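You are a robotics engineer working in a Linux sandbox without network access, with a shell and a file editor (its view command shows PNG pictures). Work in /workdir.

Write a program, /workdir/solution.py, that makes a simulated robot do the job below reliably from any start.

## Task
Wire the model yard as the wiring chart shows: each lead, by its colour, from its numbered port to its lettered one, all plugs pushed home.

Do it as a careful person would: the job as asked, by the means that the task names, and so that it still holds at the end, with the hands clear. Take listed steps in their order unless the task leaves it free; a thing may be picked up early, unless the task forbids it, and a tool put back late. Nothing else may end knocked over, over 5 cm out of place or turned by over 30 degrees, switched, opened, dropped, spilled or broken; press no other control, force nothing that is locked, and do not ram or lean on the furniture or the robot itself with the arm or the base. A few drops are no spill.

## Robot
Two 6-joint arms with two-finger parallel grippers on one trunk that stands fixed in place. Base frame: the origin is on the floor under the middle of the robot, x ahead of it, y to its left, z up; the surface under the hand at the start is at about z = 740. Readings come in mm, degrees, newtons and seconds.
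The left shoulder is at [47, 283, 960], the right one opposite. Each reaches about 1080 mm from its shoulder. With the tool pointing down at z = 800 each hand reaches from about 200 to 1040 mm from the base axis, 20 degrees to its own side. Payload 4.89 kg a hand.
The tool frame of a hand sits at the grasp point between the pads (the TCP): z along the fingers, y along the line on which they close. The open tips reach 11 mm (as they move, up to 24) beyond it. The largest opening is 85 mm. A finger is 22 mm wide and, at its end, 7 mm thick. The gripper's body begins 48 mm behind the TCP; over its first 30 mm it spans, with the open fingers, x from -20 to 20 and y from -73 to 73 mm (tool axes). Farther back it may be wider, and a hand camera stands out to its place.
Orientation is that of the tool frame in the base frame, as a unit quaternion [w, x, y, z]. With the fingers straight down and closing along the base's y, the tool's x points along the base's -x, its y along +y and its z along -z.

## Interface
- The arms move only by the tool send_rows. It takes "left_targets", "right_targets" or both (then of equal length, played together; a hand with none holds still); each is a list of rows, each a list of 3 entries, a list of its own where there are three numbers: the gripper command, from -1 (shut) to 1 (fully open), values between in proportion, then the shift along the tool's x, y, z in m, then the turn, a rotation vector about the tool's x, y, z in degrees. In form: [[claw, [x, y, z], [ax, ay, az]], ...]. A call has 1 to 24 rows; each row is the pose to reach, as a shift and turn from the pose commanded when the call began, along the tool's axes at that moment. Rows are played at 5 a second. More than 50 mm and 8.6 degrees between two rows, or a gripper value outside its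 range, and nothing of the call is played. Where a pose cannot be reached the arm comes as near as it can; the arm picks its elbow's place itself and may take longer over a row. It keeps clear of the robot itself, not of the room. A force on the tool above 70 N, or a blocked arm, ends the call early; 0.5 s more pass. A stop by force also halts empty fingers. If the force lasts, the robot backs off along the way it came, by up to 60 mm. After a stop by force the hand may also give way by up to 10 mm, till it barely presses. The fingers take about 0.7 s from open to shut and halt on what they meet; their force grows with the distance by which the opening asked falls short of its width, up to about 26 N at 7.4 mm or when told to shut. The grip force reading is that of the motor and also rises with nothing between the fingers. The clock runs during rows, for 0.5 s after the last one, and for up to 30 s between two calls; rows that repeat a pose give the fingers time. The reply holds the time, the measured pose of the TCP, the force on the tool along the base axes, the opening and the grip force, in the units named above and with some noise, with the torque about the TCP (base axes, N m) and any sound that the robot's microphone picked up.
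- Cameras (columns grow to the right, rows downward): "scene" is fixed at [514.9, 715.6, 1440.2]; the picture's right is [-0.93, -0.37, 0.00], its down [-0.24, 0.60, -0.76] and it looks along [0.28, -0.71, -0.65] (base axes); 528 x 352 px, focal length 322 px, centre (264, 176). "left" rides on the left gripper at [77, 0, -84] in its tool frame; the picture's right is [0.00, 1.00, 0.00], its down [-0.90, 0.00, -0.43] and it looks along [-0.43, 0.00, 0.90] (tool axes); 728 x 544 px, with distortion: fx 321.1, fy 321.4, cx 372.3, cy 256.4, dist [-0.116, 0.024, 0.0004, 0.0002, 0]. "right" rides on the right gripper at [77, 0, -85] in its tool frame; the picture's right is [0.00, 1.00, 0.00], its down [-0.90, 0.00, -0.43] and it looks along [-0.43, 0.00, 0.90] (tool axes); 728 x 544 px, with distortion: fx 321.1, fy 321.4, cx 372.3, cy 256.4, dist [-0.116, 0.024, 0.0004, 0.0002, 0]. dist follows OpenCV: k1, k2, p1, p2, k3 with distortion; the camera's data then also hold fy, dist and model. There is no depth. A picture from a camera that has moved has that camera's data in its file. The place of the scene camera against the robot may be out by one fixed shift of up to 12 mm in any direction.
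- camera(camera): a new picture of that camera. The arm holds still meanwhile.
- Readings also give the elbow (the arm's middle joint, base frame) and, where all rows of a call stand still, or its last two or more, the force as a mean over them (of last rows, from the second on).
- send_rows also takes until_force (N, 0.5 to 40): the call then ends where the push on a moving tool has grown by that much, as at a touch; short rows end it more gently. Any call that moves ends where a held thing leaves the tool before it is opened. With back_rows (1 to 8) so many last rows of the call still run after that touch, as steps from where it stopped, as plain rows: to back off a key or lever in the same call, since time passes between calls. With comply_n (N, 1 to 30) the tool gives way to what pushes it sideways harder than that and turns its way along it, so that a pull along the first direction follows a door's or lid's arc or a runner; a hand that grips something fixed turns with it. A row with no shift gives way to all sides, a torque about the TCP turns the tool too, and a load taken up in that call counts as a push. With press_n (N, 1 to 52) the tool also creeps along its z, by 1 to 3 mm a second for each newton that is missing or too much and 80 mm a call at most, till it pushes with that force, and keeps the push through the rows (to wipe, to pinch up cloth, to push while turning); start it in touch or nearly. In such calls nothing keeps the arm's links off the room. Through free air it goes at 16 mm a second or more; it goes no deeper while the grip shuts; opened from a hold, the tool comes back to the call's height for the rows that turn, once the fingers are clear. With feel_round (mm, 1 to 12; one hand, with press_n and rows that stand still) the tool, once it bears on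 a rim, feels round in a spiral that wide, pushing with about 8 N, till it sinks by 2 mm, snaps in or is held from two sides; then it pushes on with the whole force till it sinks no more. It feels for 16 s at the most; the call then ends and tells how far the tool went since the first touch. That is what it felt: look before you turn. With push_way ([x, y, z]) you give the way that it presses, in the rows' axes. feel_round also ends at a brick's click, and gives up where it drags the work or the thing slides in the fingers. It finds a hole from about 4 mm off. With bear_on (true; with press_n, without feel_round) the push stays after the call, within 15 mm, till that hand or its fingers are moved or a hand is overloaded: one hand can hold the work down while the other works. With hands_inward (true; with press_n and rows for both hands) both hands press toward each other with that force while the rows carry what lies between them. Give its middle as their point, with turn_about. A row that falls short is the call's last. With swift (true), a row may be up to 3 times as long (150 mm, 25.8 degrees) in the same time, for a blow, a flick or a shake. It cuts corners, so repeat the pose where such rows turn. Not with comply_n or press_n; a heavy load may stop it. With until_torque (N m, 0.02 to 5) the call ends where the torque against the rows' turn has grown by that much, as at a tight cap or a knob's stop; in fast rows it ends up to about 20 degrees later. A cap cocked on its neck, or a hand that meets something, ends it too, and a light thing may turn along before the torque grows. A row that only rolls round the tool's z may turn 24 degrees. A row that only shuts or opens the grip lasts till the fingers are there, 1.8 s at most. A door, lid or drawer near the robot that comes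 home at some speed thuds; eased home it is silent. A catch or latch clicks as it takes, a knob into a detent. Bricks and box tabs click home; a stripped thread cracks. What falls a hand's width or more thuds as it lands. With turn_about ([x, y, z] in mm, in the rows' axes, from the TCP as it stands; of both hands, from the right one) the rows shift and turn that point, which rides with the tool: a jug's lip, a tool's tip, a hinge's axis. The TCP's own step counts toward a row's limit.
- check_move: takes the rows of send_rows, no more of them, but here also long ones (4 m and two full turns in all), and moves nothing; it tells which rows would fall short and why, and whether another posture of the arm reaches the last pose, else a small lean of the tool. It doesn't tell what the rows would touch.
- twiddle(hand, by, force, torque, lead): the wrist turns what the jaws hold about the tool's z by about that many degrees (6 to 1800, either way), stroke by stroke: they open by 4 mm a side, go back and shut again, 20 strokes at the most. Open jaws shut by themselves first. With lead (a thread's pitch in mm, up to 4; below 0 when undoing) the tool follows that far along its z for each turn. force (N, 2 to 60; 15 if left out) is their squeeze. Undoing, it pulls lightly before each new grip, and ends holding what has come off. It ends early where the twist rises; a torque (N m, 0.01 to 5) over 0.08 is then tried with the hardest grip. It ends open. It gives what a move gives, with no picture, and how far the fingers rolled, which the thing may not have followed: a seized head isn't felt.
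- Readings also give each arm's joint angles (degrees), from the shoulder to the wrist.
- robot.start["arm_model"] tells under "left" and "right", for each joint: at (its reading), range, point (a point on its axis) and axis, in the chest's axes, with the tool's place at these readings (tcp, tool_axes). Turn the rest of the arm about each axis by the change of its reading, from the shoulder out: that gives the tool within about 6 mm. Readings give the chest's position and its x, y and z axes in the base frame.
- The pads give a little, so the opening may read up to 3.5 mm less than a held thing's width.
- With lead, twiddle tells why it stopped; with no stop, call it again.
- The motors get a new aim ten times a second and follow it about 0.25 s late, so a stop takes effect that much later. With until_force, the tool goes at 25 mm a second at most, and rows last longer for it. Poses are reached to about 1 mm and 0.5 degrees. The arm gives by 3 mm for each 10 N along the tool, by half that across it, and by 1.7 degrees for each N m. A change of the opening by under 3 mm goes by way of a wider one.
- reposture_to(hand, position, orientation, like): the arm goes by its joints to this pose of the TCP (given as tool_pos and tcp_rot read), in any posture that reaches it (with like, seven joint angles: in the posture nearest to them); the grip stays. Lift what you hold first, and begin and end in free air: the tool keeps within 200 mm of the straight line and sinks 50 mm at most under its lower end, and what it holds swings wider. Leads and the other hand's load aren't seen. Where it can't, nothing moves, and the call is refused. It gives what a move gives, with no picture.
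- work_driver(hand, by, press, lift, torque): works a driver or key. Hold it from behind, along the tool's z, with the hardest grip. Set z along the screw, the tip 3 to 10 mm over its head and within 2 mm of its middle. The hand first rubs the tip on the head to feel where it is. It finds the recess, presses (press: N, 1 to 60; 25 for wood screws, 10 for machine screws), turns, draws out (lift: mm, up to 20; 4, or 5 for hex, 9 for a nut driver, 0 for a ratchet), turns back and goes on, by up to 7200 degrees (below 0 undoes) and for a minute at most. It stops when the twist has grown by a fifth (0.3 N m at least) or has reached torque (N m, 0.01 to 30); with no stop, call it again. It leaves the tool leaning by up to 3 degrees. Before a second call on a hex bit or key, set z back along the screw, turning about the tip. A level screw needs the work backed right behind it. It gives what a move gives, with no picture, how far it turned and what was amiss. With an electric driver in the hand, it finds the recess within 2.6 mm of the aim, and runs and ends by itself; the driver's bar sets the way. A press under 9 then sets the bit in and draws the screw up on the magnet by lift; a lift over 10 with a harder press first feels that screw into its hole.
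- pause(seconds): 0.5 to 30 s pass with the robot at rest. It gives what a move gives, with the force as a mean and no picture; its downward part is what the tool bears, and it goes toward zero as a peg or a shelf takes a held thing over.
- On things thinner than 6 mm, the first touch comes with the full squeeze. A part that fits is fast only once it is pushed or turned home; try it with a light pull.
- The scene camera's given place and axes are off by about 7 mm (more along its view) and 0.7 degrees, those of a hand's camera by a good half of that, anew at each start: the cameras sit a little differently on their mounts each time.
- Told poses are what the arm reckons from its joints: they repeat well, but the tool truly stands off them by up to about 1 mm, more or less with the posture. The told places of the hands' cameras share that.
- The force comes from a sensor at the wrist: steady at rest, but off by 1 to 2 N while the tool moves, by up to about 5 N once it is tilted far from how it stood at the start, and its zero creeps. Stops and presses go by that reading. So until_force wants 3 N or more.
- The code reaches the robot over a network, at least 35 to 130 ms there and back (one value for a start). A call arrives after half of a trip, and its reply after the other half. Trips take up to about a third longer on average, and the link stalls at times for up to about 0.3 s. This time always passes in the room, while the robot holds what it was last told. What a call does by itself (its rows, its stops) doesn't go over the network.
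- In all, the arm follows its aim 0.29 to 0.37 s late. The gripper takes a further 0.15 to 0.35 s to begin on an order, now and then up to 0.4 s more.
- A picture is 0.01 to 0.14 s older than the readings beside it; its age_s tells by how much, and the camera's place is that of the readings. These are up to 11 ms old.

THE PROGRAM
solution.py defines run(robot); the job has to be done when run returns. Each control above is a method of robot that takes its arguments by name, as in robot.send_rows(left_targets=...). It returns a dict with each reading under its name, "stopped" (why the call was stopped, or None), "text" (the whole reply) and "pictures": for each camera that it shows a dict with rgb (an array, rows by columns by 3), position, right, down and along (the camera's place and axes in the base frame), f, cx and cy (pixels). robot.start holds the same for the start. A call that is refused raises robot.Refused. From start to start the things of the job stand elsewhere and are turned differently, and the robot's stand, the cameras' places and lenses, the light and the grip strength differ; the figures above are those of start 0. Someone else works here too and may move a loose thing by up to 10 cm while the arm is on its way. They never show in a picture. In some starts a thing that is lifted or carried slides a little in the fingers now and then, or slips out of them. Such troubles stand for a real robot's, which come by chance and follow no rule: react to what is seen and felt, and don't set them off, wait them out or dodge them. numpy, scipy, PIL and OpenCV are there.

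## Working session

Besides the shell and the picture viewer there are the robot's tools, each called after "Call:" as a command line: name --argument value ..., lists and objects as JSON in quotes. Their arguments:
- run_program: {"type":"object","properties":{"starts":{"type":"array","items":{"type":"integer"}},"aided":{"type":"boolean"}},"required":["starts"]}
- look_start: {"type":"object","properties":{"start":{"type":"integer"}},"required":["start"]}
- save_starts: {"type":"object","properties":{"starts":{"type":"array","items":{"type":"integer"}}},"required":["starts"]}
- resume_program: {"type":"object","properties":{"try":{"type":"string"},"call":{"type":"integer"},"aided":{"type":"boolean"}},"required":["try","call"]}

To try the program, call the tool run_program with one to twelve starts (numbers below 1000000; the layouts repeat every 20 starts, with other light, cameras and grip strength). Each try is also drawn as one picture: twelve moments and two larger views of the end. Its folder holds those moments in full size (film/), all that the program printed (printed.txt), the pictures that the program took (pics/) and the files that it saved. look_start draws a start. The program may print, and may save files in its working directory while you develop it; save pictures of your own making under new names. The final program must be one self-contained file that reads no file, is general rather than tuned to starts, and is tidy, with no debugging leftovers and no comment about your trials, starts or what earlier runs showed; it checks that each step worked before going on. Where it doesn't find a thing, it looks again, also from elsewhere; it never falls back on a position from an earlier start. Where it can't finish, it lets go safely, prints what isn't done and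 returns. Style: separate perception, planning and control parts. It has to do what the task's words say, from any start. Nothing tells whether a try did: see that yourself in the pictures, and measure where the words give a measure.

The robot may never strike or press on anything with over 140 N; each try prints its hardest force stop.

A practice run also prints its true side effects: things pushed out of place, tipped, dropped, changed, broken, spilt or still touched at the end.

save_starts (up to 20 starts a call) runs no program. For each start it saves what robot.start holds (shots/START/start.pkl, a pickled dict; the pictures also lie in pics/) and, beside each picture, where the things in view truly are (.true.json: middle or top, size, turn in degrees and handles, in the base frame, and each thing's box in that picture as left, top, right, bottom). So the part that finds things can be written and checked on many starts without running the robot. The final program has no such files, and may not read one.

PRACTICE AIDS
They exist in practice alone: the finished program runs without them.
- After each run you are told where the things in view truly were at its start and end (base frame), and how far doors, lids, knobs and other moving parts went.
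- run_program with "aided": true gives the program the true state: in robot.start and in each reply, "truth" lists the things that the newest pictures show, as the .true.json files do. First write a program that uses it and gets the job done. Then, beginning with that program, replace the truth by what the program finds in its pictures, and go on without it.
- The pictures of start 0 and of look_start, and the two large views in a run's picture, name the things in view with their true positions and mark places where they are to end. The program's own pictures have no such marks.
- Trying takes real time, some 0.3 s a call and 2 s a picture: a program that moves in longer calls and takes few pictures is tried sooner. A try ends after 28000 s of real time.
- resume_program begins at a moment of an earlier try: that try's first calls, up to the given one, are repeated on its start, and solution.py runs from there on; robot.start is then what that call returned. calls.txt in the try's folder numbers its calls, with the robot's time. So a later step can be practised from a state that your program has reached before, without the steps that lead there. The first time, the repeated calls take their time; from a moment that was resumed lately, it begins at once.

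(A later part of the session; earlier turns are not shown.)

```bash
cd /workdir && ls && cat build.sh && wc -l src/*.py sol.py && sed -n 1,400p sol.py
```

```text
base.py
build.sh
cam.py
dbg.py
dev.py
e1.py
e2.py
e3.py
e4.py
ed.py
ends.py
ex.py
f1.txt
f2.txt
fails.py
fuzz.py
hang.py
margins.py
mkres.py
mm.py
mont.py
old
pics
rep.py
runs
shots
snaps.py
sol.py
solution.py
src
start0
t.py
t2.py
t3.py
t4.py
t5.py
t6.py
t7.py
t8.py
t9.py
t_cal.py
t_chart.py
t_col.py
t_ring.py
v
x1.py
x2.py
cat src/[a-z]_*.py > sol.py; cat sol.py dev.py > solution.py
    95 src/a_common.py
    57 src/b_camera.py
   119 src/c_ports.py
   104 src/d_chart.py
   185 src/e_leads.py
   408 src/h_plan.py
   118 src/m_control.py
   136 src/n_skills.py
   190 src/p_job.py
  1412 sol.py
  2824 total
"""Wires a model yard as its wall chart shows.

Lengths are in mm and angles in degrees, in the robot's base frame.
The file has four parts: perception, planning, control, and the job that joins them.
"""
from collections import Counter
from contextlib import contextmanager
from dataclasses import dataclass, replace
from functools import cached_property
from itertools import permutations, product

import cv2
import numpy as np
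from scipy import ndimage
from scipy.optimize import least_squares, linear_sum_assignment
from scipy.spatial.transform import Rotation

AHEAD, LEFT, UP = np.eye(3)
TABLE_Z = 740.0

# The row of ports: each one's distance to the left of the middle of the control panel.
PORTS = {"A": 300, "B": 260, "C": 220, "D": 180,
         "1": 108, "2": 72, "3": 36, "4": 0, "5": -36, "6": -72, "7": -108,
         "E": -190, "F": -230, "G": -270}
PORT_HEIGHT = 33.0
RING_RADII = (3.2, 7.6)
BOX_MARGIN = 32.0      # from an outer port to the end of its box
YARD_GAP = 65.0        # from the face of the boxes back to the yard

# The leads. A plug is a square body with a pin in front and a tapering boot behind.
HUES = {"red": (-25, 9), "orange": (9, 33), "yellow": (33, 72),
        "green": (95, 160), "blue": (200, 243), "purple": (243, 300)}
COLOURS = (*HUES, "white")
PLUG_WIDTH = 14.0
PLUG_LENGTH = 28.0
BOOT_LENGTH = 8.0


def unit(v):
    return np.asarray(v, float) / np.linalg.norm(v)


def wrap(angle):
    return (angle + 180.0) % 360.0 - 180.0


def turn(axis, angle):
    return cv2.Rodrigues(np.radians(angle) * axis)[0]


def heading(yaw):
    return np.array([np.cos(np.radians(yaw)), np.sin(np.radians(yaw)), 0.0])


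def bearing(vector):
    return np.degrees(np.arctan2(vector[1], vector[0]))


def distance(a, b):
    """The distance between two points as seen from above."""
    return float(np.hypot(a[0] - b[0], a[1] - b[1]))


def first(candidates):
    """The first candidate that isn't None, or None."""
    return next(filter(None, candidates), None)


@dataclass(frozen=True)
class Pose:
    """A hand's pose: fingers down, their tips leaning towards the heading yaw, the camera behind them."""
    position: np.ndarray
    yaw: float = 0.0
    lean: float = 0.0
    roll: float = 0.0

    @cached_property
    def rotation(self):
        return turn(UP, self.yaw) @ turn(AHEAD, self.roll) @ turn(LEFT, 180 - self.lean)

    @property
    def angles(self):
        return np.array([self.yaw, self.lean, self.roll])

    def shifted(self, step):
        return replace(self, position=self.position + step)

    def at_height(self, z):
        return self.shifted((z - self.position[2]) * UP)

    def towards(self, other, share):
        return Pose(self.position + share * (other.position - self.position),
                    *(self.angles + share * (other.angles - self.angles)))


# ======================================================================================
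# Perception
# ======================================================================================

class View:
    """A picture with its camera. mount corrects the told camera pose (shift, rotation vector)."""

    def __init__(self, picture, mount=np.zeros(6)):
        self.picture = picture
        self.rgb = picture["rgb"]
        u, _, vt = np.linalg.svd(np.array([picture[k] for k in ("right", "down", "along")], float).T)
        told = u @ vt
        self.centre = np.asarray(picture["position"], float) + told @ mount[:3]
        self.axes = told @ Rotation.from_rotvec(mount[3:], degrees=True).as_matrix()
        self.matrix = np.array([[picture["f"], 0, picture["cx"]],
                                [0, picture.get("fy", picture["f"]), picture["cy"]], [0, 0, 1.0]])
        self.dist = np.asarray(picture.get("dist", np.zeros(5)), float)

    def project(self, points):
        q = (np.asarray(points, float) - self.centre) @ self.axes
        depth = np.maximum(q[..., 2], 1e-3)
        x, y = q[..., 0] / depth, q[..., 1] / depth
        r2 = np.minimum(x * x + y * y, 4.0)
        k1, k2, p1, p2, k3 = self.dist
        gain = 1 + r2 * (k1 + r2 * (k2 + r2 * k3))
        u = x * gain + 2 * p1 * x * y + p2 * (r2 + 2 * x * x)
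        v = y * gain + p1 * (r2 + 2 * y * y) + 2 * p2 * x * y
        return np.stack([self.matrix[0, 0] * u + self.matrix[0, 2],
                         self.matrix[1, 1] * v + self.matrix[1, 2]], -1)

    def rays(self, pixels):
        flat = np.asarray(pixels, float).reshape(-1, 1, 2)
        criteria = (cv2.TERM_CRITERIA_COUNT, 20, 0)
        xy = cv2.undistortPointsIter(flat, self.matrix, self.dist, None, None, criteria).reshape(-1, 2)
        return np.c_[xy, np.ones(len(xy))] @ self.axes.T

    def on_plane(self, pixels, origin, normal):
        rays = self.rays(pixels)
        return self.centre + rays * ((origin - self.centre) @ normal / (rays @ normal))[:, None]

    def sample(self, image, points):
        """Values of an image that is aligned with the picture at a 2-D array of points."""
        return sample_pixels(image, self.project(points))

    def grey(self):
        return self.rgb.astype(np.float32).mean(2)


def sample_pixels(image, pixels):
    pixels = np.clip(pixels, -10, 5000).astype(np.float32)
    return cv2.remap(image, pixels, None, cv2.INTER_LINEAR, borderMode=cv2.BORDER_CONSTANT)


def plane_grid(origin, row_axis, rows, column_axis, columns):
    return origin + np.multiply.outer(rows, row_axis)[:, None] + np.multiply.outer(columns, column_axis)[None]


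# ---- the ports ------------------------------------------------------------------------

@dataclass
class Row:
    """The common face of the three boxes: origin at the middle port, yaw the way in."""
    origin: np.ndarray
    yaw: float

    @property
    def inward(self):
        return heading(self.yaw)

    @property
    def left(self):
        return heading(self.yaw + 90)

    @property
    def table(self):
        return self.origin[2] - PORT_HEIGHT

    def point(self, out, along, height=0.0):
        """The point so far out from the face, to the left of the middle and above the table."""
        return self.origin - out * self.inward + along * self.left + (height - PORT_HEIGHT) * UP

    def port(self, name):
        return self.point(0, PORTS[name], PORT_HEIGHT)

    def out(self, points):
        return (self.origin - points) @ self.inward

    def along(self, points):
        return (points - self.origin) @ self.left


def ring_evidence(view, xs, ys):
    """How much each place at the height of the ports looks like a light ring round a hole."""
    image = np.log(cv2.GaussianBlur(view.grey(), (0, 0), 0.5) + 20)
    grid = plane_grid((TABLE_Z + PORT_HEIGHT) * UP, heading(0), xs, heading(90), ys)
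    middle = view.project(grid)
    sideways, upward = view.project(grid + heading(90)) - middle, view.project(grid + UP) - middle

    def circle(radius):
        return np.array([sample_pixels(image, middle + radius * (np.cos(a) * sideways + np.sin(a) * upward))
                         for a in np.arange(10) * np.pi / 5])

    ring = circle(np.mean(RING_RADII))
    contrast = np.minimum((ring - circle(RING_RADII[1] + 2.5)).min(0),
                          2 * (ring.min(0) - sample_pixels(image, middle)))
    return np.clip(contrast / 0.25, 0, 1)


def find_row(views):
    """The rough place of the row of ports, or None if too few rings are seen."""
    xs, ys = np.arange(560.0, 1060.0), np.arange(-560.0, 580.0)
    evidence = np.max([ring_evidence(view, xs, ys) for view in views], axis=0)
    evidence = cv2.GaussianBlur(cv2.dilate(evidence, np.ones((15, 15))), (0, 0), 2.5)
    best_score, best = 0.0, None
    for yaw in np.arange(-15, 15.1, 0.75):
        total = sum(ndimage.shift(evidence, -np.round(offset * heading(yaw + 90)[:2]), order=0)
                    for offset in PORTS.values())
        i, j = np.unravel_index(total.argmax(), total.shape)
        if total[i, j] > best_score:
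            best_score, best = total[i, j], Row(np.array([xs[i], ys[j], TABLE_Z + PORT_HEIGHT]), yaw)
    return best if best_score > len(PORTS) / 2 else None


def ring_pixel(view, row, guess, reach, likeness=0.85):
    """The pixel of the middle of the ring within reach of the guess; None if it isn't seen whole."""
    step, half = 0.4, RING_RADII[1] + 3
    count = int(half / step)
    radius = np.hypot(*np.mgrid[-count:count + 1, -count:count + 1]) * step
    template = ((radius > RING_RADII[0]) & (radius < RING_RADII[1])).astype(np.float32)
    template = cv2.GaussianBlur(template, (0, 0), 0.6 / step)
    span = np.arange(-count - int(reach / step), count + int(reach / step) + 1) * step
    patch = view.sample(view.grey(), plane_grid(guess, UP, span, row.left, span))
    score = cv2.matchTemplate(patch, template, cv2.TM_CCOEFF_NORMED)
    i, j = np.unravel_index(score.argmax(), score.shape)
    if score[i, j] < likeness or not (0 < i < len(score) - 1 and 0 < j < len(score) - 1):
        return None

    def peak(a, b, c):
        return 0.5 * (a - c) / (a - 2 * b + c)

    rise = span[i + count] + step * peak(*score[i - 1:i + 2, j])
    shift = span[j + count] + step * peak(*score[i, j - 1:j + 2])
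    return view.project(guess + rise * UP + shift * row.left)


def calibrate(pictures, row):
    """Fits a hand camera's mount and the row to the rings in pictures from several sides.

    Returns the mount, the row and the misfit in pixels.
    """
    start = np.r_[np.zeros(6), row.origin, row.yaw]
    spread = np.r_[[5.0] * 3, [1.0] * 3, [30.0] * 3, 10.0]
    values, misfit = start, np.inf
    for reach, likeness in ((17, 0.75), (9, 0.8), (3, 0.88)):
        row = Row(values[6:9], values[9])
        seen = []
        for picture in pictures:
            view = View(picture, values[:6])
            found = {name: ring_pixel(view, row, row.port(name), reach, likeness) for name in PORTS
                     if unit(row.port(name) - view.centre) @ row.inward > 0.45}
            found = {name: pixel for name, pixel in found.items() if pixel is not None}
            if found:
                seen.append((picture, list(found), np.array(list(found.values()))))
        if not seen:
            return values[:6], row, np.inf

        def errors(v):
            fitted = Row(v[6:9], v[9])
            return np.concatenate([(View(picture, v[:6]).project([fitted.port(n) for n in names]) - pixels).ravel()
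                                   for picture, names, pixels in seen])

        values = least_squares(lambda v: np.r_[errors(v) / 0.4, (v - start) / spread], values, loss="soft_l1").x
        misfit = 1.48 * np.median(np.abs(errors(values))) if len(seen) >= 5 else np.inf
    return values[:6], Row(values[6:9], values[9]), misfit


# ---- colours --------------------------------------------------------------------------

def ramp(values, low, high):
    return np.clip((values - low) / (high - low), 0, 1)


def disc(diameter):
    size = int(diameter) | 1
    return cv2.getStructuringElement(cv2.MORPH_ELLIPSE, (size, size))


def balanced(rgb):
    """The picture, its squeezed highlights stretched, divided by the dull colour of its background."""
    image = rgb.astype(np.float32)
    image = cv2.GaussianBlur(image * (1 + 0.2 * ramp(image, 150, 255) ** 2 + 0.15 * ramp(image, 244, 255)), (0, 0), 0.5)
    pixels = image[::4, ::4].reshape(-1, 3)
    dull = pixels[(pixels.min(1) > 0.6 * pixels.max(1)) & (pixels.min(1) > 35)]
    if len(dull) < 100:
        return image / 128
    return image / (np.median(dull / dull.mean(1, keepdims=True), axis=0) * np.median(dull)).astype(np.float32)


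def standing_out(strength, faint, plain):
    """1 where the strength is over half that of the strongest place near by, unless that is faint."""
    peak = cv2.dilate(strength, disc(11))
    return ramp(strength / (peak + 1e-6), 0.3, 0.65) * ramp(peak, faint, plain)


def hue_evidence(image):
    """For each colour but white, how surely each pixel of a balanced image shows it (0 to 1)."""
    hue, saturation, value = cv2.split(cv2.cvtColor(image, cv2.COLOR_RGB2HSV))
    chroma = saturation * value * ramp(saturation, 0.12, 0.22) * (1 - ramp(image.min(2), 0.95, 1.1))
    vivid = standing_out(chroma, 0.14, 0.24)
    return {name: vivid * (np.abs(wrap(hue - (low + high) / 2)) <= (high - low) / 2)
            for name, (low, high) in HUES.items()}


# ---- the chart ------------------------------------------------------------------------

def glyph(ink):
    """The biggest bright mark of a patch at a standard size, as a unit vector."""
    level = ramp(ink, np.median(ink), np.percentile(ink, 98) + 1e-3).astype(np.float32)
    marks, count = ndimage.label(level > 0.45, np.ones((3, 3)))
    if count == 0:
        return np.zeros(24 * 24)
    mark = marks == 1 + np.argmax(np.bincount(marks.ravel())[1:])
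    rows, columns = np.nonzero(mark)
    span = np.linspace(-0.65, 0.65, 24) * (np.ptp(rows) + 1)
    grid = np.meshgrid(span + (columns.min() + columns.max()) / 2, span + (rows.min() + rows.max()) / 2)
    shape = sample_pixels(level * cv2.dilate(mark.astype(np.uint8), disc(5)), np.stack(grid, -1))
    shape = cv2.GaussianBlur(shape, (0, 0), 0.8).ravel()
    return (shape - shape.mean()) / (np.linalg.norm(shape - shape.mean()) + 1e-9)


def port_label(view, row, name):
    """The glyph that is printed over a port."""
    rise, shift = np.arange(38.0, 10.0, -0.4), np.arange(15.0, -15.0, -0.4)
    return glyph(view.sample(view.grey(), plane_grid(row.port(name), UP, rise, row.left, shift)))


def colour_bars(image):
    """The (column, line, width) of each coloured bar in an upright picture of the chart."""
    bars = {}
    for name, evidence in hue_evidence(image).items():
        mask = cv2.morphologyEx((evidence > 0.5).astype(np.uint8), cv2.MORPH_CLOSE, np.ones((1, 151)))
        for x, y, width, height, area in sorted(cv2.connectedComponentsWithStats(mask)[2][1:], key=lambda s: s[4]):
            if width > 60 and 4.5 < width / height < 11 and area > 0.65 * width * height:
                bars[name] = (x + width / 2, y + height / 2, width)
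    return bars


def read_chart(view, row, labels):
    """Each colour's (numbered port, lettered port), or None if the chart can't be read.

    The glyphs beside the chart's bars are matched with the labels over the ports.
    """
    wall = plane_grid(row.point(-200, 0), UP, np.arange(520, 0, -0.6), row.left, np.arange(360, -360, -0.6))
    image = view.sample(balanced(view.rgb), wall)
    bars = colour_bars(image)
    if len(bars) < len(HUES):
        return None
    columns, lines, widths = np.array(list(bars.values())).T
    width, pitch = np.median(widths), np.median(np.diff(np.sort(lines)))
    ink = -image.mean(2)

    def match(places, side, names):
        marks = [glyph(cv2.getRectSubPix(ink, (int(0.25 * width), int(1.1 * pitch)), (x + side * width, y)))
                 for x, y in places]
        likeness = np.array(marks) @ np.array([labels[name] for name in names]).T
        chosen = linear_sum_assignment(-likeness)
        return [names[k] for k in chosen[1]], likeness[chosen].min()

    best_likeness, wiring = 0.7, None
    for line in np.r_[lines + pitch, lines.min() - pitch]:
        if np.abs(lines - line).min() > 0.6 * pitch:
            places = [*zip(columns, lines), (np.median(columns), line)]
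            numbers, number_likeness = match(places, -0.67, [name for name in PORTS if name.isdigit()])
            letters, letter_likeness = match(places, 0.66, [name for name in PORTS if name.isalpha()])
            if min(number_likeness, letter_likeness) > best_likeness:
                best_likeness = min(number_likeness, letter_likeness)
                wiring = dict(zip([*bars, "white"], zip(numbers, letters)))
    return wiring


# ---- the leads ------------------------------------------------------------------------

@dataclass
class Plug:
    """A loose plug: the middle of its body and the heading of its pin.

    burial is the share of its lead that lies beyond the first place where another lead crosses over it.
    """
    colour: str
    centre: np.ndarray
    yaw: float
    likeness: float = 1.0
    burial: float = 0.0


def local_mean(image, chosen, sigma):
    """The mean colour of the chosen cells round each cell."""
    layers = np.dstack([image, np.ones_like(image[..., 0])]) * chosen[..., None]
    small = cv2.resize(layers, None, fx=0.25, fy=0.25, interpolation=cv2.INTER_AREA)
    small = cv2.GaussianBlur(small, (0, 0), sigma / 4) + 1e-3
    return cv2.resize(small[..., :3] / small[..., 3:], chosen.shape[::-1])


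def against_table(image, allowed):
    """A balanced image divided by the colour that the bare table has round each cell."""
```

```bash
cd /workdir && sed -n 400,920p sol.py
```

```text
    """A balanced image divided by the colour that the bare table has round each cell."""
    bare = allowed & (image.min(2) > 0.7 * image.max(2)) & (image.min(2) > 0.3)
    for sigma in (20, 14, 12):
        relative = image / local_mean(image, bare, sigma)
        bare &= (relative.min(2) > 0.8) & (relative.max(2) < 1.15)
    return relative


def colour_evidence(image):
    evidence = hue_evidence(image)
    grey = image.min(2)
    evidence["white"] = standing_out((grey - 1) * (grey > 0.6 * image.max(2)), 0.17, 0.27)
    return evidence


def lead_pieces(evidence, hidden):
    """The pieces into which whatever lies across a lead cuts it, numbered. Specks and far-off things are left out."""
    blobs, _ = ndimage.label(evidence > 0.5, np.ones((3, 3)))
    lead = (blobs > 0) & (np.bincount(blobs.ravel())[blobs] > 140)
    groups, _ = ndimage.label(cv2.dilate(lead.astype(np.uint8), np.ones((121, 121))))
    lead &= groups == np.bincount(groups[lead], minlength=1).argmax()
    return ndimage.label(lead | hidden, np.ones((3, 3)))[0] * lead


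def plug_template():
    ahead, aside = np.abs(np.mgrid[-32:27, -14:15]).astype(float)
    ahead[:32] *= -1
    half_width = np.interp(ahead, np.array([-BOOT_LENGTH - 1, -BOOT_LENGTH, -1, 0]) - PLUG_LENGTH / 2,
                           [2.5, 3.5, 5, PLUG_WIDTH / 2 + 1])
    shape = (aside <= half_width) & (ahead <= PLUG_LENGTH / 2 + 1)
    return cv2.GaussianBlur(shape.astype(np.float32), (0, 0), 1.0)


class TableMap:
    """The table from above, a cell a mm. Lines run out from the face of the boxes, columns to the left."""

    def __init__(self, views, row, filled=(), outs=(-90, 520), alongs=(-590, 590), height=5.0):
        self.row = row
        self.outs, self.alongs = np.arange(*outs, dtype=float), np.arange(*alongs, dtype=float)
        self.grid = plane_grid(row.point(0, 0, height), -row.inward, self.outs, row.left, self.alongs)
        nearest = np.argmin([np.linalg.norm(self.grid - view.centre, axis=-1) for view in views], axis=0)
        self.image = np.zeros(self.grid.shape, np.float32)
        self.boxes = ((self.outs[:, None] < 6) & (self.alongs > min(PORTS.values()) - BOX_MARGIN)
                      & (self.alongs < max(PORTS.values()) + BOX_MARGIN)) | (self.outs[:, None] < -YARD_GAP)
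        for k, view in enumerate(views):
            image = against_table(view.sample(balanced(view.rgb), self.grid), ~self.boxes)
            self.image[nearest == k] = image[nearest == k]
        self.evidence = colour_evidence(self.image)
        self.scenery = self.boxes | self.bulky_things()
        self.fixtures = self.scenery.copy()
        for port in filled:
            self.fixtures |= (self.outs[:, None] < 42) & (np.abs(self.alongs - PORTS[port]) < 26)
        for evidence in self.evidence.values():
            evidence[self.fixtures] = 0

    @classmethod
    def round_point(cls, view, row, filled, point, reach=100):
        out, along = row.out(point), row.along(point)
        return cls([view], row, filled, (out - reach, out + reach), (along - reach, along + reach))

    def bulky_things(self):
        """Where coloured things stand that are far too wide for a lead."""
        vivid = (sum(self.evidence[colour] for colour in HUES) > 0.15) & ~self.boxes
        wide = cv2.morphologyEx(vivid.astype(np.uint8), cv2.MORPH_OPEN, disc(31))
        bulky = np.zeros(vivid.shape, np.uint8)
        for outline in cv2.findContours(cv2.dilate(wide, disc(81)), cv2.RETR_EXTERNAL, cv2.CHAIN_APPROX_SIMPLE)[0]:
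            cv2.fillConvexPoly(bulky, cv2.convexHull(outline), 1)
        return cv2.erode(bulky, disc(69)) > 0

    def clutter(self, colour):
        """Where anything is but the lead of this colour."""
        return np.max([self.fixtures] + [self.evidence[other] for other in COLOURS if other != colour], axis=0)

    @cached_property
    def pieces(self):
        hidden = ndimage.binary_dilation(self.scenery | (self.image.max(2) == 0), iterations=6, border_value=1)
        return {colour: lead_pieces(evidence, hidden) for colour, evidence in self.evidence.items()}

    def points(self, colour):
        """A sample of the places that a lead covers."""
        return self.grid[::4, ::4][self.pieces[colour][::4, ::4] > 0]

    @cached_property
    def covering(self):
        """For each lead, the others that lie across it: they touch more than one of its pieces."""
        near = {colour: cv2.dilate((pieces > 0).astype(np.uint8), disc(13)) > 0 for colour, pieces in self.pieces.items()}
        return {colour: [other for other in COLOURS if other != colour and len(set(pieces[near[other]]) - {0}) > 1]
                for colour, pieces in self.pieces.items()}

    def burial(self, plug):
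        pieces = self.pieces[plug.colour]
        column, line = np.round(self.cell(plug.centre)).astype(int)
        own = pieces[max(line - 5, 0):line + 6, max(column - 5, 0):column + 6].max(initial=0)
        return float(np.mean(pieces[pieces > 0] != own)) if self.covering[plug.colour] else 0.0

    def cord(self, colour):
        """Points on the middle of a cord, each with the cord's heading there."""
        mask = self.pieces[colour] > 0
        depth = cv2.GaussianBlur(cv2.distanceTransform(mask.astype(np.uint8), cv2.DIST_L2, 5), (0, 0), 1.0)
        cells = np.argwhere(mask)
        found, taken = [], np.zeros(mask.shape, np.uint8)
        for i, j in np.argwhere(mask & (depth > 0.85 * cv2.dilate(depth, disc(5))) & (depth < 5.5)):
            if not taken[i, j]:
                cv2.circle(taken, (int(j), int(i)), 4, 1, -1)
                near = cells[np.abs(cells - (i, j)).max(1) <= 14]
                near = self.grid[tuple(near[np.hypot(*(near - (i, j)).T) <= 14].T)]
                spreads, axes = np.linalg.eigh(np.cov(near[:, :2].T))
                offset = near.mean(0) - self.grid[i, j]
                if spreads[1] > 6 * spreads[0] and np.linalg.norm(offset) < 3.5:
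                    across = np.r_[axes[:, 0], 0]
                    point = self.grid[i, j] + (offset @ across) * across
                    found.append((np.r_[point[:2], self.row.table], bearing(axes[:, 1])))
        return found

    def room(self, obstacles):
        """A function that tells how far points are from the nearest obstacle."""
        gaps = cv2.distanceTransform((~obstacles).astype(np.uint8), cv2.DIST_L2, 5)
        return lambda points: sample_pixels(gaps, self.cell(np.asarray(points))[None])[0]

    def cell(self, points):
        """The (column, line) of points."""
        return np.stack([self.row.along(points) - self.alongs[0], self.row.out(points) - self.outs[0]], -1)

    def patch(self, layer, centre, yaw, ahead, aside):
        """A layer's values at so many mm ahead of and beside a point, as seen along a heading."""
        points = plane_grid(centre, heading(yaw), np.asarray(ahead), heading(yaw + 90), np.asarray(aside))
        return sample_pixels(layer.astype(np.float32, copy=False), self.cell(points))

    def holds(self, port, colour):
        """Whether a plug of this colour stands in a port; for a map at the height of the ports."""
        body = self.patch(self.evidence[colour], self.row.port(port), self.row.yaw, np.arange(-26, -8), np.arange(-4, 5))
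        return body.mean() > 0.4

    def fit_plug(self, colour, guess, yaws, reach):
        template, best = plug_template(), None
        ahead, aside = np.arange(-32 - reach, 27 + reach), np.arange(-14 - reach, 15 + reach)
        for yaw in yaws:
            patch = self.patch(self.evidence[colour], guess, yaw, ahead, aside)
            _, likeness, _, (j, i) = cv2.minMaxLoc(cv2.matchTemplate(patch, template, cv2.TM_CCOEFF_NORMED))
            if best is None or likeness > best.likeness:
                centre = guess + (i - reach) * heading(yaw) + (j - reach) * heading(yaw + 90)
                best = Plug(colour, centre, wrap(yaw), likeness)
        return best

    def plugs(self, colour):
        """The plugs of a colour that show, the surest first."""
        mass = cv2.GaussianBlur(self.evidence[colour], (0, 0), 5.0)
        peaks = np.argwhere((mass == cv2.dilate(mass, disc(13))) & (mass > 0.5))
        found = []
        for i, j in sorted(peaks, key=lambda p: -mass[tuple(p)])[:8]:
            rough = self.fit_plug(colour, self.grid[i, j], np.arange(0, 360, 10), 9)
            found.append(self.fit_plug(colour, rough.centre, rough.yaw + np.arange(-8, 9, 2), 2))
        plugs = []
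        for plug in sorted(found, key=lambda p: -p.likeness):
            if plug.likeness > 0.72 and all(np.linalg.norm(plug.centre - p.centre) > PLUG_WIDTH for p in plugs):
                plug.centre[2] = self.row.table + PLUG_WIDTH / 2
                plug.burial = self.burial(plug)
                plugs.append(plug)
        return plugs


# ======================================================================================
# Planning
# ======================================================================================

FINGER_REACH = 23.7    # how far the nearly shut fingertips reach beyond the tool's centre point
PLUG_LEAN = 10.0
STANDOFF = 31.0        # how far from its seat a plug is well clear of the boxes
CARRY_HEIGHT = 100.0   # of a hand that carries a plug over the table and the wired leads
HANG = 470.0           # the height of a hand at which the lead that it holds by a plug just touches the table
HEADROOM = 45.0        # how much higher a hanging lead is carried
LEAD_LENGTH = 470.0    # from the middle of one plug to that of the other
LANE_LENGTH = 430.0    # the same for a lead that is laid out nearly straight
LOOP_REACH = 215.0     # how far from the boxes a wired lead lies


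class Workspace:
    """What an arm can reach."""
    STRETCH, SIDE_OFFSET, WRIST_OFFSET, HAND_LENGTH = 817.0, 127.0, 100.0, 242.0
    WRIST_RANGE, SHOULDER_ROOM = 166.0, 288.0

    def __init__(self, start, side):
        self.sign = 1 if side == "left" else -1
        self.shoulders = {name: np.add(start["chest position"], start["arm_model"][name]["point"][0])
                          for name in ("left", "right")}
        self.shoulder = self.shoulders[side]

    def wrist(self, pose):
        return pose.position - self.HAND_LENGTH * pose.rotation[:, 2]

    def slack(self, pose):
        """How much of the arm's length is left over."""
        arm = self.wrist(pose) - self.shoulder
        ahead = np.sqrt(max(arm[0] ** 2 + arm[1] ** 2 - self.SIDE_OFFSET ** 2, 0))
        return self.STRETCH - np.hypot(ahead - self.WRIST_OFFSET, arm[2])

    def middle_yaw(self, pose):
        """The yaw that the hand has in this place with the wrist in the middle of its range."""
        arm = self.wrist(pose) - self.shoulder
        return bearing(arm) + self.sign * np.degrees(np.arcsin(min(self.SIDE_OFFSET / np.hypot(*arm[:2]), 1)))

    def reaches(self, *poses):
        return all(self.slack(pose) > 22 and abs(pose.yaw - self.middle_yaw(pose)) < self.WRIST_RANGE + 5
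                   and all(distance(self.wrist(pose), s) > self.SHOULDER_ROOM for s in self.shoulders.values())
                   for pose in poses)

    def eased(self, pose):
        """The pose with its yaw cut to the range of the wrist."""
        middle = self.middle_yaw(pose)
        return replace(pose, yaw=np.clip(pose.yaw, middle - self.WRIST_RANGE, middle + self.WRIST_RANGE))

    def unwound(self, pose):
        """The same pose, or nearly, with its yaw counted within the range of the wrist."""
        middle = self.middle_yaw(pose)
        return self.eased(replace(pose, yaw=middle + wrap(pose.yaw - middle)))

    def nearest(self, pose):
        """The pose, drawn in as far as is needed to reach it."""
        handy = replace(pose, position=np.r_[self.shoulder[:2] + (420, -120 * self.sign), pose.position[2]])
        return next((p for p in (self.eased(pose.towards(handy, share)) for share in np.linspace(0, 1, 21))
                     if self.reaches(p)), handy)


def plug_grip(centre, yaw):
    """The hand that holds a plug by its body, the fingertips a little short of the plug's underside."""
    return Pose(centre - 5.8 * heading(yaw) + 20.5 * UP, yaw, PLUG_LEAN)


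def seat_grip(row, port):
    """The hand that holds a plug which is home in a port; a held plug hangs a little low."""
    return plug_grip(row.port(port) - PLUG_LENGTH / 2 * row.inward + 1.7 * UP, row.yaw)


def port_approach(row, port):
    return seat_grip(row, port).shifted(-STANDOFF * row.inward).at_height(row.table + CARRY_HEIGHT)


def cord_grip(point, yaw):
    """The hand whose fingertips stand on the table on both sides of a cord."""
    return Pose(point + FINGER_REACH * UP, yaw)


def close_look(grip):
    """The hand whose camera looks nearly straight down on what is to be gripped."""
    return Pose(grip.position + 33 * heading(grip.yaw) + 102 * UP, grip.yaw)


def laying(touchdown, end):
    """Stations that lower a hanging lead and lay it out, nearly taut all the while, behind the hand."""
    drop, run = (touchdown.position - end.position) * UP, (end.position - touchdown.position) * (1, 1, 0)
    return [replace(touchdown.towards(end, 1 - np.cos(a)), position=touchdown.position + np.sin(a) * run + (np.cos(a) - 1) * drop)
            for a in np.radians(np.arange(0, 91, 15))]


def covered(table, layer, centre, yaw, ahead, aside):
    return table.patch(layer, centre, yaw, np.arange(*ahead), np.arange(*aside)).sum()


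def plug_is_clear(table, plug):
    """Whether the fingers would take hold of this plug alone."""
    place = plug.centre, plug.yaw
    own = table.evidence[plug.colour]
    return (covered(table, table.scenery, *place, (-22, 18), (-55, 56)) < 20
            and covered(table, table.clutter(plug.colour), *place, (-18, 15), (-20, 21)) < 25
            and covered(table, own, *place, (-14, 10), (15, 22)) < 25
            and covered(table, own, *place, (-14, 10), (-21, -14)) < 25)


def clear_cord(table, colour):
    """The places, with their headings, where the fingers would take hold of one strand of this cord alone."""
    clutter, own = table.clutter(colour), table.evidence[colour]
    scenery, places = table.scenery.astype(np.float32), table.cord(colour)
    thicknesses = [covered(table, own, *place, (-20, 21), (-10, 11)) for place in places]
    return [place for place, thickness in zip(places, thicknesses)
            if thickness < 1.25 * np.median(thicknesses)
            and covered(table, scenery, *place, (-16, 17), (-30, 31)) < 20
            and covered(table, clutter, *place, (-14, 15), (-15, 16)) < 8
            and covered(table, own, *place, (-12, 13), (10, 17)) < 12
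            and covered(table, own, *place, (-12, 13), (-16, -9)) < 12]


@dataclass
class Step:
    """Take a lead by a plug or by its cord, lift it, and bring it to a port or lay it down elsewhere.

    source is the port that the plug has to be drawn out of first, if any.
    """
    side: str
    colour: str
    plug: Plug | None
    grip: Pose
    lift: list[Pose]
    arrival: Pose
    lay: list[Pose]
    port: str | None
    cost: float
    source: str | None = None

    @property
    def stations(self):
        return [*self.lift, self.arrival, *self.lay]

    def way_out(self, position):
        """The way from a place on this step to where the lead can be put down: back, unless it is laid out already."""
        k = np.argmin([np.linalg.norm(station.position - position) for station in self.stations])
        here = self.stations[k]
        if self.lay[1:] and here is self.lay[-1]:
            return [here, here.shifted(-35 * heading(here.yaw))]
        return self.stations[k::-1]


class Memory:
    """What has been done and tried so far."""

    def __init__(self):
        self.filled = {}
        self.moves = Counter()
        self.landings = {colour: [] for colour in COLOURS}
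        self.failures = []

    def failed_at(self, colour, point):
        return sum(c == colour and distance(p, point) < 14 for c, p in self.failures)


class Planner:
    """Chooses the next step from a map of the table.

    Leads that slide over each other get tangled, so each is lifted clear by one plug, the uppermost first,
    and leads that are woven into each other are parted before all else. A wired lead loops over the table
    in front of its ports; the loose leads that lie there are first parked in lanes at the back.
    Costs count roughly in extra steps.
    """
    STARTED_COST, WOVEN_COST, BURYING_COST, BURIED_COST = -20.0, -10.0, 5.0, 10.0

    def __init__(self, table, wiring, workspaces, memory):
        self.table, self.row, self.wiring = table, table.row, wiring
        self.workspaces, self.memory = workspaces, memory
        self.open_ports = {colour: sorted(set(ports) - set(memory.filled), key=PORTS.get)
                           for colour, ports in wiring.items() if set(ports) - set(memory.filled)}
        self.loose = [colour for colour, ports in self.open_ports.items() if len(ports) == 2]
        self.plugs = {colour: table.plugs(colour)[:len(ports)] for colour, ports in self.open_ports.items()}
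        self.free_plugs = {colour: [plug for plug in plugs if plug_is_clear(table, plug)
                                    and memory.failed_at(colour, plug.centre) < 2]
                           for colour, plugs in self.plugs.items()}
        self.points = {colour: table.points(colour) for colour in self.open_ports}
        self.rooms = {colour: table.room(table.fixtures | (pieces > 0)) for colour, pieces in table.pieces.items()}
        self.parkings = {}

    def next_step(self):
        plans = [plan for plan in map(self.plan, self.open_ports) if plan]
        return min(plans, key=lambda plan: plan[0])[1] if plans else None

    def plan(self, colour):
        """The cost of getting a lead wired, and the first step to that end; None if there is no way."""
        moves = self.memory.moves[colour]
        if colour not in self.loose:
            pinned = self.table.covering[colour] and not moves
            step = (self.last_plug(colour) or (moves < 2 and self.passing_on(colour))
                    or (pinned and self.freeing(colour)) or self.unplugging(colour))
            return step and (step.cost + self.STARTED_COST, step)
        on_top = self.uppermost(colour) == colour
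        if on_top and moves < 3 and all(plug.burial for plug in self.free_plugs[colour]) and self.parking(colour):
            return self.parking(colour).cost + self.WOVEN_COST, self.parking(colour)
        plan = self.first_plug(colour)
        if plan:
            return plan
        step = self.parking(colour) or self.freeing(colour)
        return step and (step.cost + (1.5 if on_top else self.BURIED_COST), step)

    def uppermost(self, colour):
        """The loose lead that has to be lifted first on the way to this one."""
        def depth(lead):
            burial = min((plug.burial for plug in self.free_plugs[lead]), default=2.0)
            return burial and burial + 0.1 * self.memory.moves[lead]

        top = min([colour, *(other for other in self.table.covering[colour] if other in self.loose)], key=depth)
        return colour if top == colour else self.uppermost(top)

    def sockets(self, colour):
        return [port for port in self.wiring[colour] if port in self.memory.filled]

    def on_table(self, out, along):
        """The middle of a plug that lies there."""
        return self.row.point(out, along, PLUG_WIDTH / 2)

    def room_for(self, colour):
        return self.table.room(self.table.clutter(colour) > 0.5)

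    # -- making steps

    def with_arm(self, colour, plug, grip, peel, lay, port, cost):
        """The step with the arm that reaches all of it best, if any does."""
        steps = []
        for side, workspace in self.workspaces.items():
            start = workspace.unwound(grip)
            poses = [start, start.shifted(45 * UP), *lay] + ([seat_grip(self.row, port)] if port else [])
            if workspace.reaches(*poses):
                lift = [poses[1], *(workspace.nearest(replace(start, position=point)) for point in peel)]
                arrival = workspace.nearest(lay[0].at_height(peel[-1][2]))
                step = Step(side, colour, plug, start, lift, arrival, lay, port, cost)
                steps.append((min(map(workspace.slack, poses)), step))
        return max(steps, key=lambda choice: choice[0])[1] if steps else None

    def hop(self, plug, end, port, cost):
        """The step that carries a plug low over the table, while its lead stays down."""
        peel = [np.r_[plug.centre[:2], self.row.table + CARRY_HEIGHT]]
        return self.with_arm(plug.colour, plug, plug_grip(plug.centre, plug.yaw), peel, [end], port, cost)

    def flight(self, plug, landing, end, port, cost):
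        """The step that peels a lead off the table by a plug and sets its other plug down on the landing."""
        points = self.points[plug.colour]
        middle = points.mean(0) if len(points) else plug.centre
        tail = next((other.centre for other in self.plugs[plug.colour] if other is not plug), middle)
        peel = [np.r_[point[:2], self.row.table + height]
                for point, height in ((middle, HANG / 2), (tail, HANG - 20), (tail, HANG + HEADROOM))]
        touchdown = Pose(np.r_[landing[:2], self.row.table + HANG], bearing(end.position - landing), PLUG_LEAN)
        grip = plug_grip(plug.centre, plug.yaw)
        return self.with_arm(plug.colour, plug, grip, peel, laying(touchdown, end), port, cost)

    def wrong_way(self, plug, to_left):
        """The cost of making this plug a lead's left or right end, against the bend that its cord has kept."""
        others = [other for other in self.plugs[plug.colour] if other is not plug]
        if not others or not len(self.points[plug.colour]):
            return 0.5
        bulge = np.cross(others[0].centre - plug.centre, self.points[plug.colour].mean(0) - plug.centre)[2]
        return 0.0 if (bulge < 0) == to_left else 2.0

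    def within_reach(self, centre, yaw, port):
        """Whether one arm could take a plug that lay like this and bring it to the port."""
        grip, seat = plug_grip(centre, yaw), seat_grip(self.row, port)
        return any(workspace.reaches(grip, seat) for workspace in self.workspaces.values())

    # -- wiring

    def landings(self, colour):
        """The ways to start on a lead: the cost, the first port, where the other plug lands, the leads in the way."""
        for (port, other_port), reach, angle in product(permutations(self.open_ports[colour]),
                                                        (340, 375, 410), range(15, 56, 5)):
            way = np.sign(PORTS[other_port] - PORTS[port])
            landing = self.on_table(0, PORTS[port]) + reach * heading(self.row.yaw + way * (180 - angle))
            blockers = self.in_the_way(colour, port, landing)
            staying = set(COLOURS) - {colour, *blockers}
            gap = min((self.rooms[other]([landing])[0] for other in staying), default=0)
            cost = (abs(angle - 40) / 100 + (410 - reach) / 400 + np.interp(gap, (30, 80), (3, 0))
                    + 2 * sum(distance(landing, tried) < 60 for tried in self.memory.landings[colour])
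                    + (not self.within_reach(landing, self.row.yaw + way * (172 - angle), other_port)))
            yield cost, port, landing, blockers

    def in_the_way(self, colour, port, landing):
        """The other loose leads that this one would come to lie on, and those that lie on them."""
        corners = [self.row.port(name) for name in self.wiring[colour]]
        corners += [self.row.point(LOOP_REACH, PORTS[port]), *(landing + 30 * heading(a) for a in range(0, 360, 45))]
        outline = cv2.convexHull(np.array(corners, np.float32)[:, :2].copy())
        leads = {other for other in self.loose if other != colour and 1 < sum(
            cv2.pointPolygonTest(outline, point, True) > -20 for point in self.points[other][::3, :2].tolist())}
        return sorted(leads | set(map(self.uppermost, leads)))

    def first_plug(self, colour):
        """The cheapest way to start on a lead: its cost, and the step itself or one that clears the way."""
        options = []
        for (cost, port, landing, blockers), plug in product(self.landings(colour), self.free_plugs[colour]):
            clearing = [step for step in map(self.parking, blockers) if step and step.cost < self.BURYING_COST]
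            cost += (self.wrong_way(plug, port == self.open_ports[colour][1])
                     + (plug.burial and self.BURIED_COST + 5 * plug.burial)
                     + sum(step.cost for step in clearing) + self.BURYING_COST * (len(blockers) - len(clearing)))
            options.append((cost, plug, landing, port, clearing))
        for cost, plug, landing, port, clearing in sorted(options, key=lambda option: option[0]):
            step = self.flight(plug, landing, port_approach(self.row, port), port, cost)
            if step:
                ready = [other for other in clearing if self.uppermost(other.colour) == other.colour]
                return cost, min(ready, key=lambda other: other.cost, default=step)
        return None

    def last_plug(self, colour):
        port, = self.open_ports[colour]
        return first(self.hop(plug, port_approach(self.row, port), port, 0.0) for plug in self.free_plugs[colour])

    def passing_on(self, colour):
        """The step that lays a half-wired lead's loose plug down so that the arm which reaches its port can take it."""
        port, = self.open_ports[colour]
        socket, = map(self.row.port, self.sockets(colour))
        way, room = np.sign(PORTS[port] - self.row.along(socket)), self.room_for(colour)
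        spots = [(self.on_table(0, self.row.along(socket)) + reach * heading(self.row.yaw + way * (180 - angle)),
                  self.row.yaw + way * (150 - angle)) for angle, reach in product(range(45, 14, -10), (370, 330))]
        return first(self.hop(plug, plug_grip(spot + 20 * UP, yaw), None, 1.0)
                     for plug, (spot, yaw) in product(self.free_plugs[colour], spots)
                     if room([spot])[0] > 35 and self.within_reach(spot, yaw, port))

    # -- making room

    def parking(self, colour):
        if colour not in self.parkings:
            self.parkings[colour] = self.into_lane(colour, self.free_plugs[colour])
        return self.parkings[colour]

    def unplugging(self, colour):
        """The step that starts afresh on a half-wired lead whose other plug can't be taken."""
        port, = self.sockets(colour)
        drawn = Plug(colour, self.row.port(port) - (STANDOFF + PLUG_LENGTH / 2) * self.row.inward, self.row.yaw)
        step = self.into_lane(colour, [drawn])
        return step and replace(step, source=port)

    def into_lane(self, colour, plugs):
        """The step that lays a lead out in a lane at the back of the table, by one of these plugs."""
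        room, options = self.room_for(colour), []
        sag = np.outer(np.interp(np.abs(np.linspace(-1, 1, 21)), (0, 0.4, 1), (90, 30, 0)), -self.row.inward)
        for plug, way in product(plugs, (1, -1)):
            plug_cost = (1 + 1.5 * self.memory.moves[colour] + self.wrong_way(plug, way > 0) / 2
                         + 10 * (plug.burial - min(other.burial for other in plugs)))
            for out, along in product(range(440, 270, -15), range(-240, 241, 30)):
                landing, head = (self.on_table(out, along + end * way * LANE_LENGTH / 2) for end in (-1, 1))
                gaps = room(np.linspace(landing, head, len(sag)) + sag)
                cost = (plug_cost + np.interp(gaps[[0, -1]], (25, 60), (1.5, 0)).sum() + 3 * np.mean(gaps < 22)
                        + (440 - out) / 150 + abs(along) / 600)
                options.append((cost, plug, landing, plug_grip(head + 20 * UP, self.row.yaw + 90 * way)))
        return first(self.flight(plug, landing, end, None, cost)
                     for cost, plug, landing, end in sorted(options, key=lambda option: option[0])
                     if self.can_start_from(colour, landing, end.position))

    def can_start_from(self, colour, *ends):
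        """Whether the arm on the side of a lead's ports reaches that end of a lane."""
```

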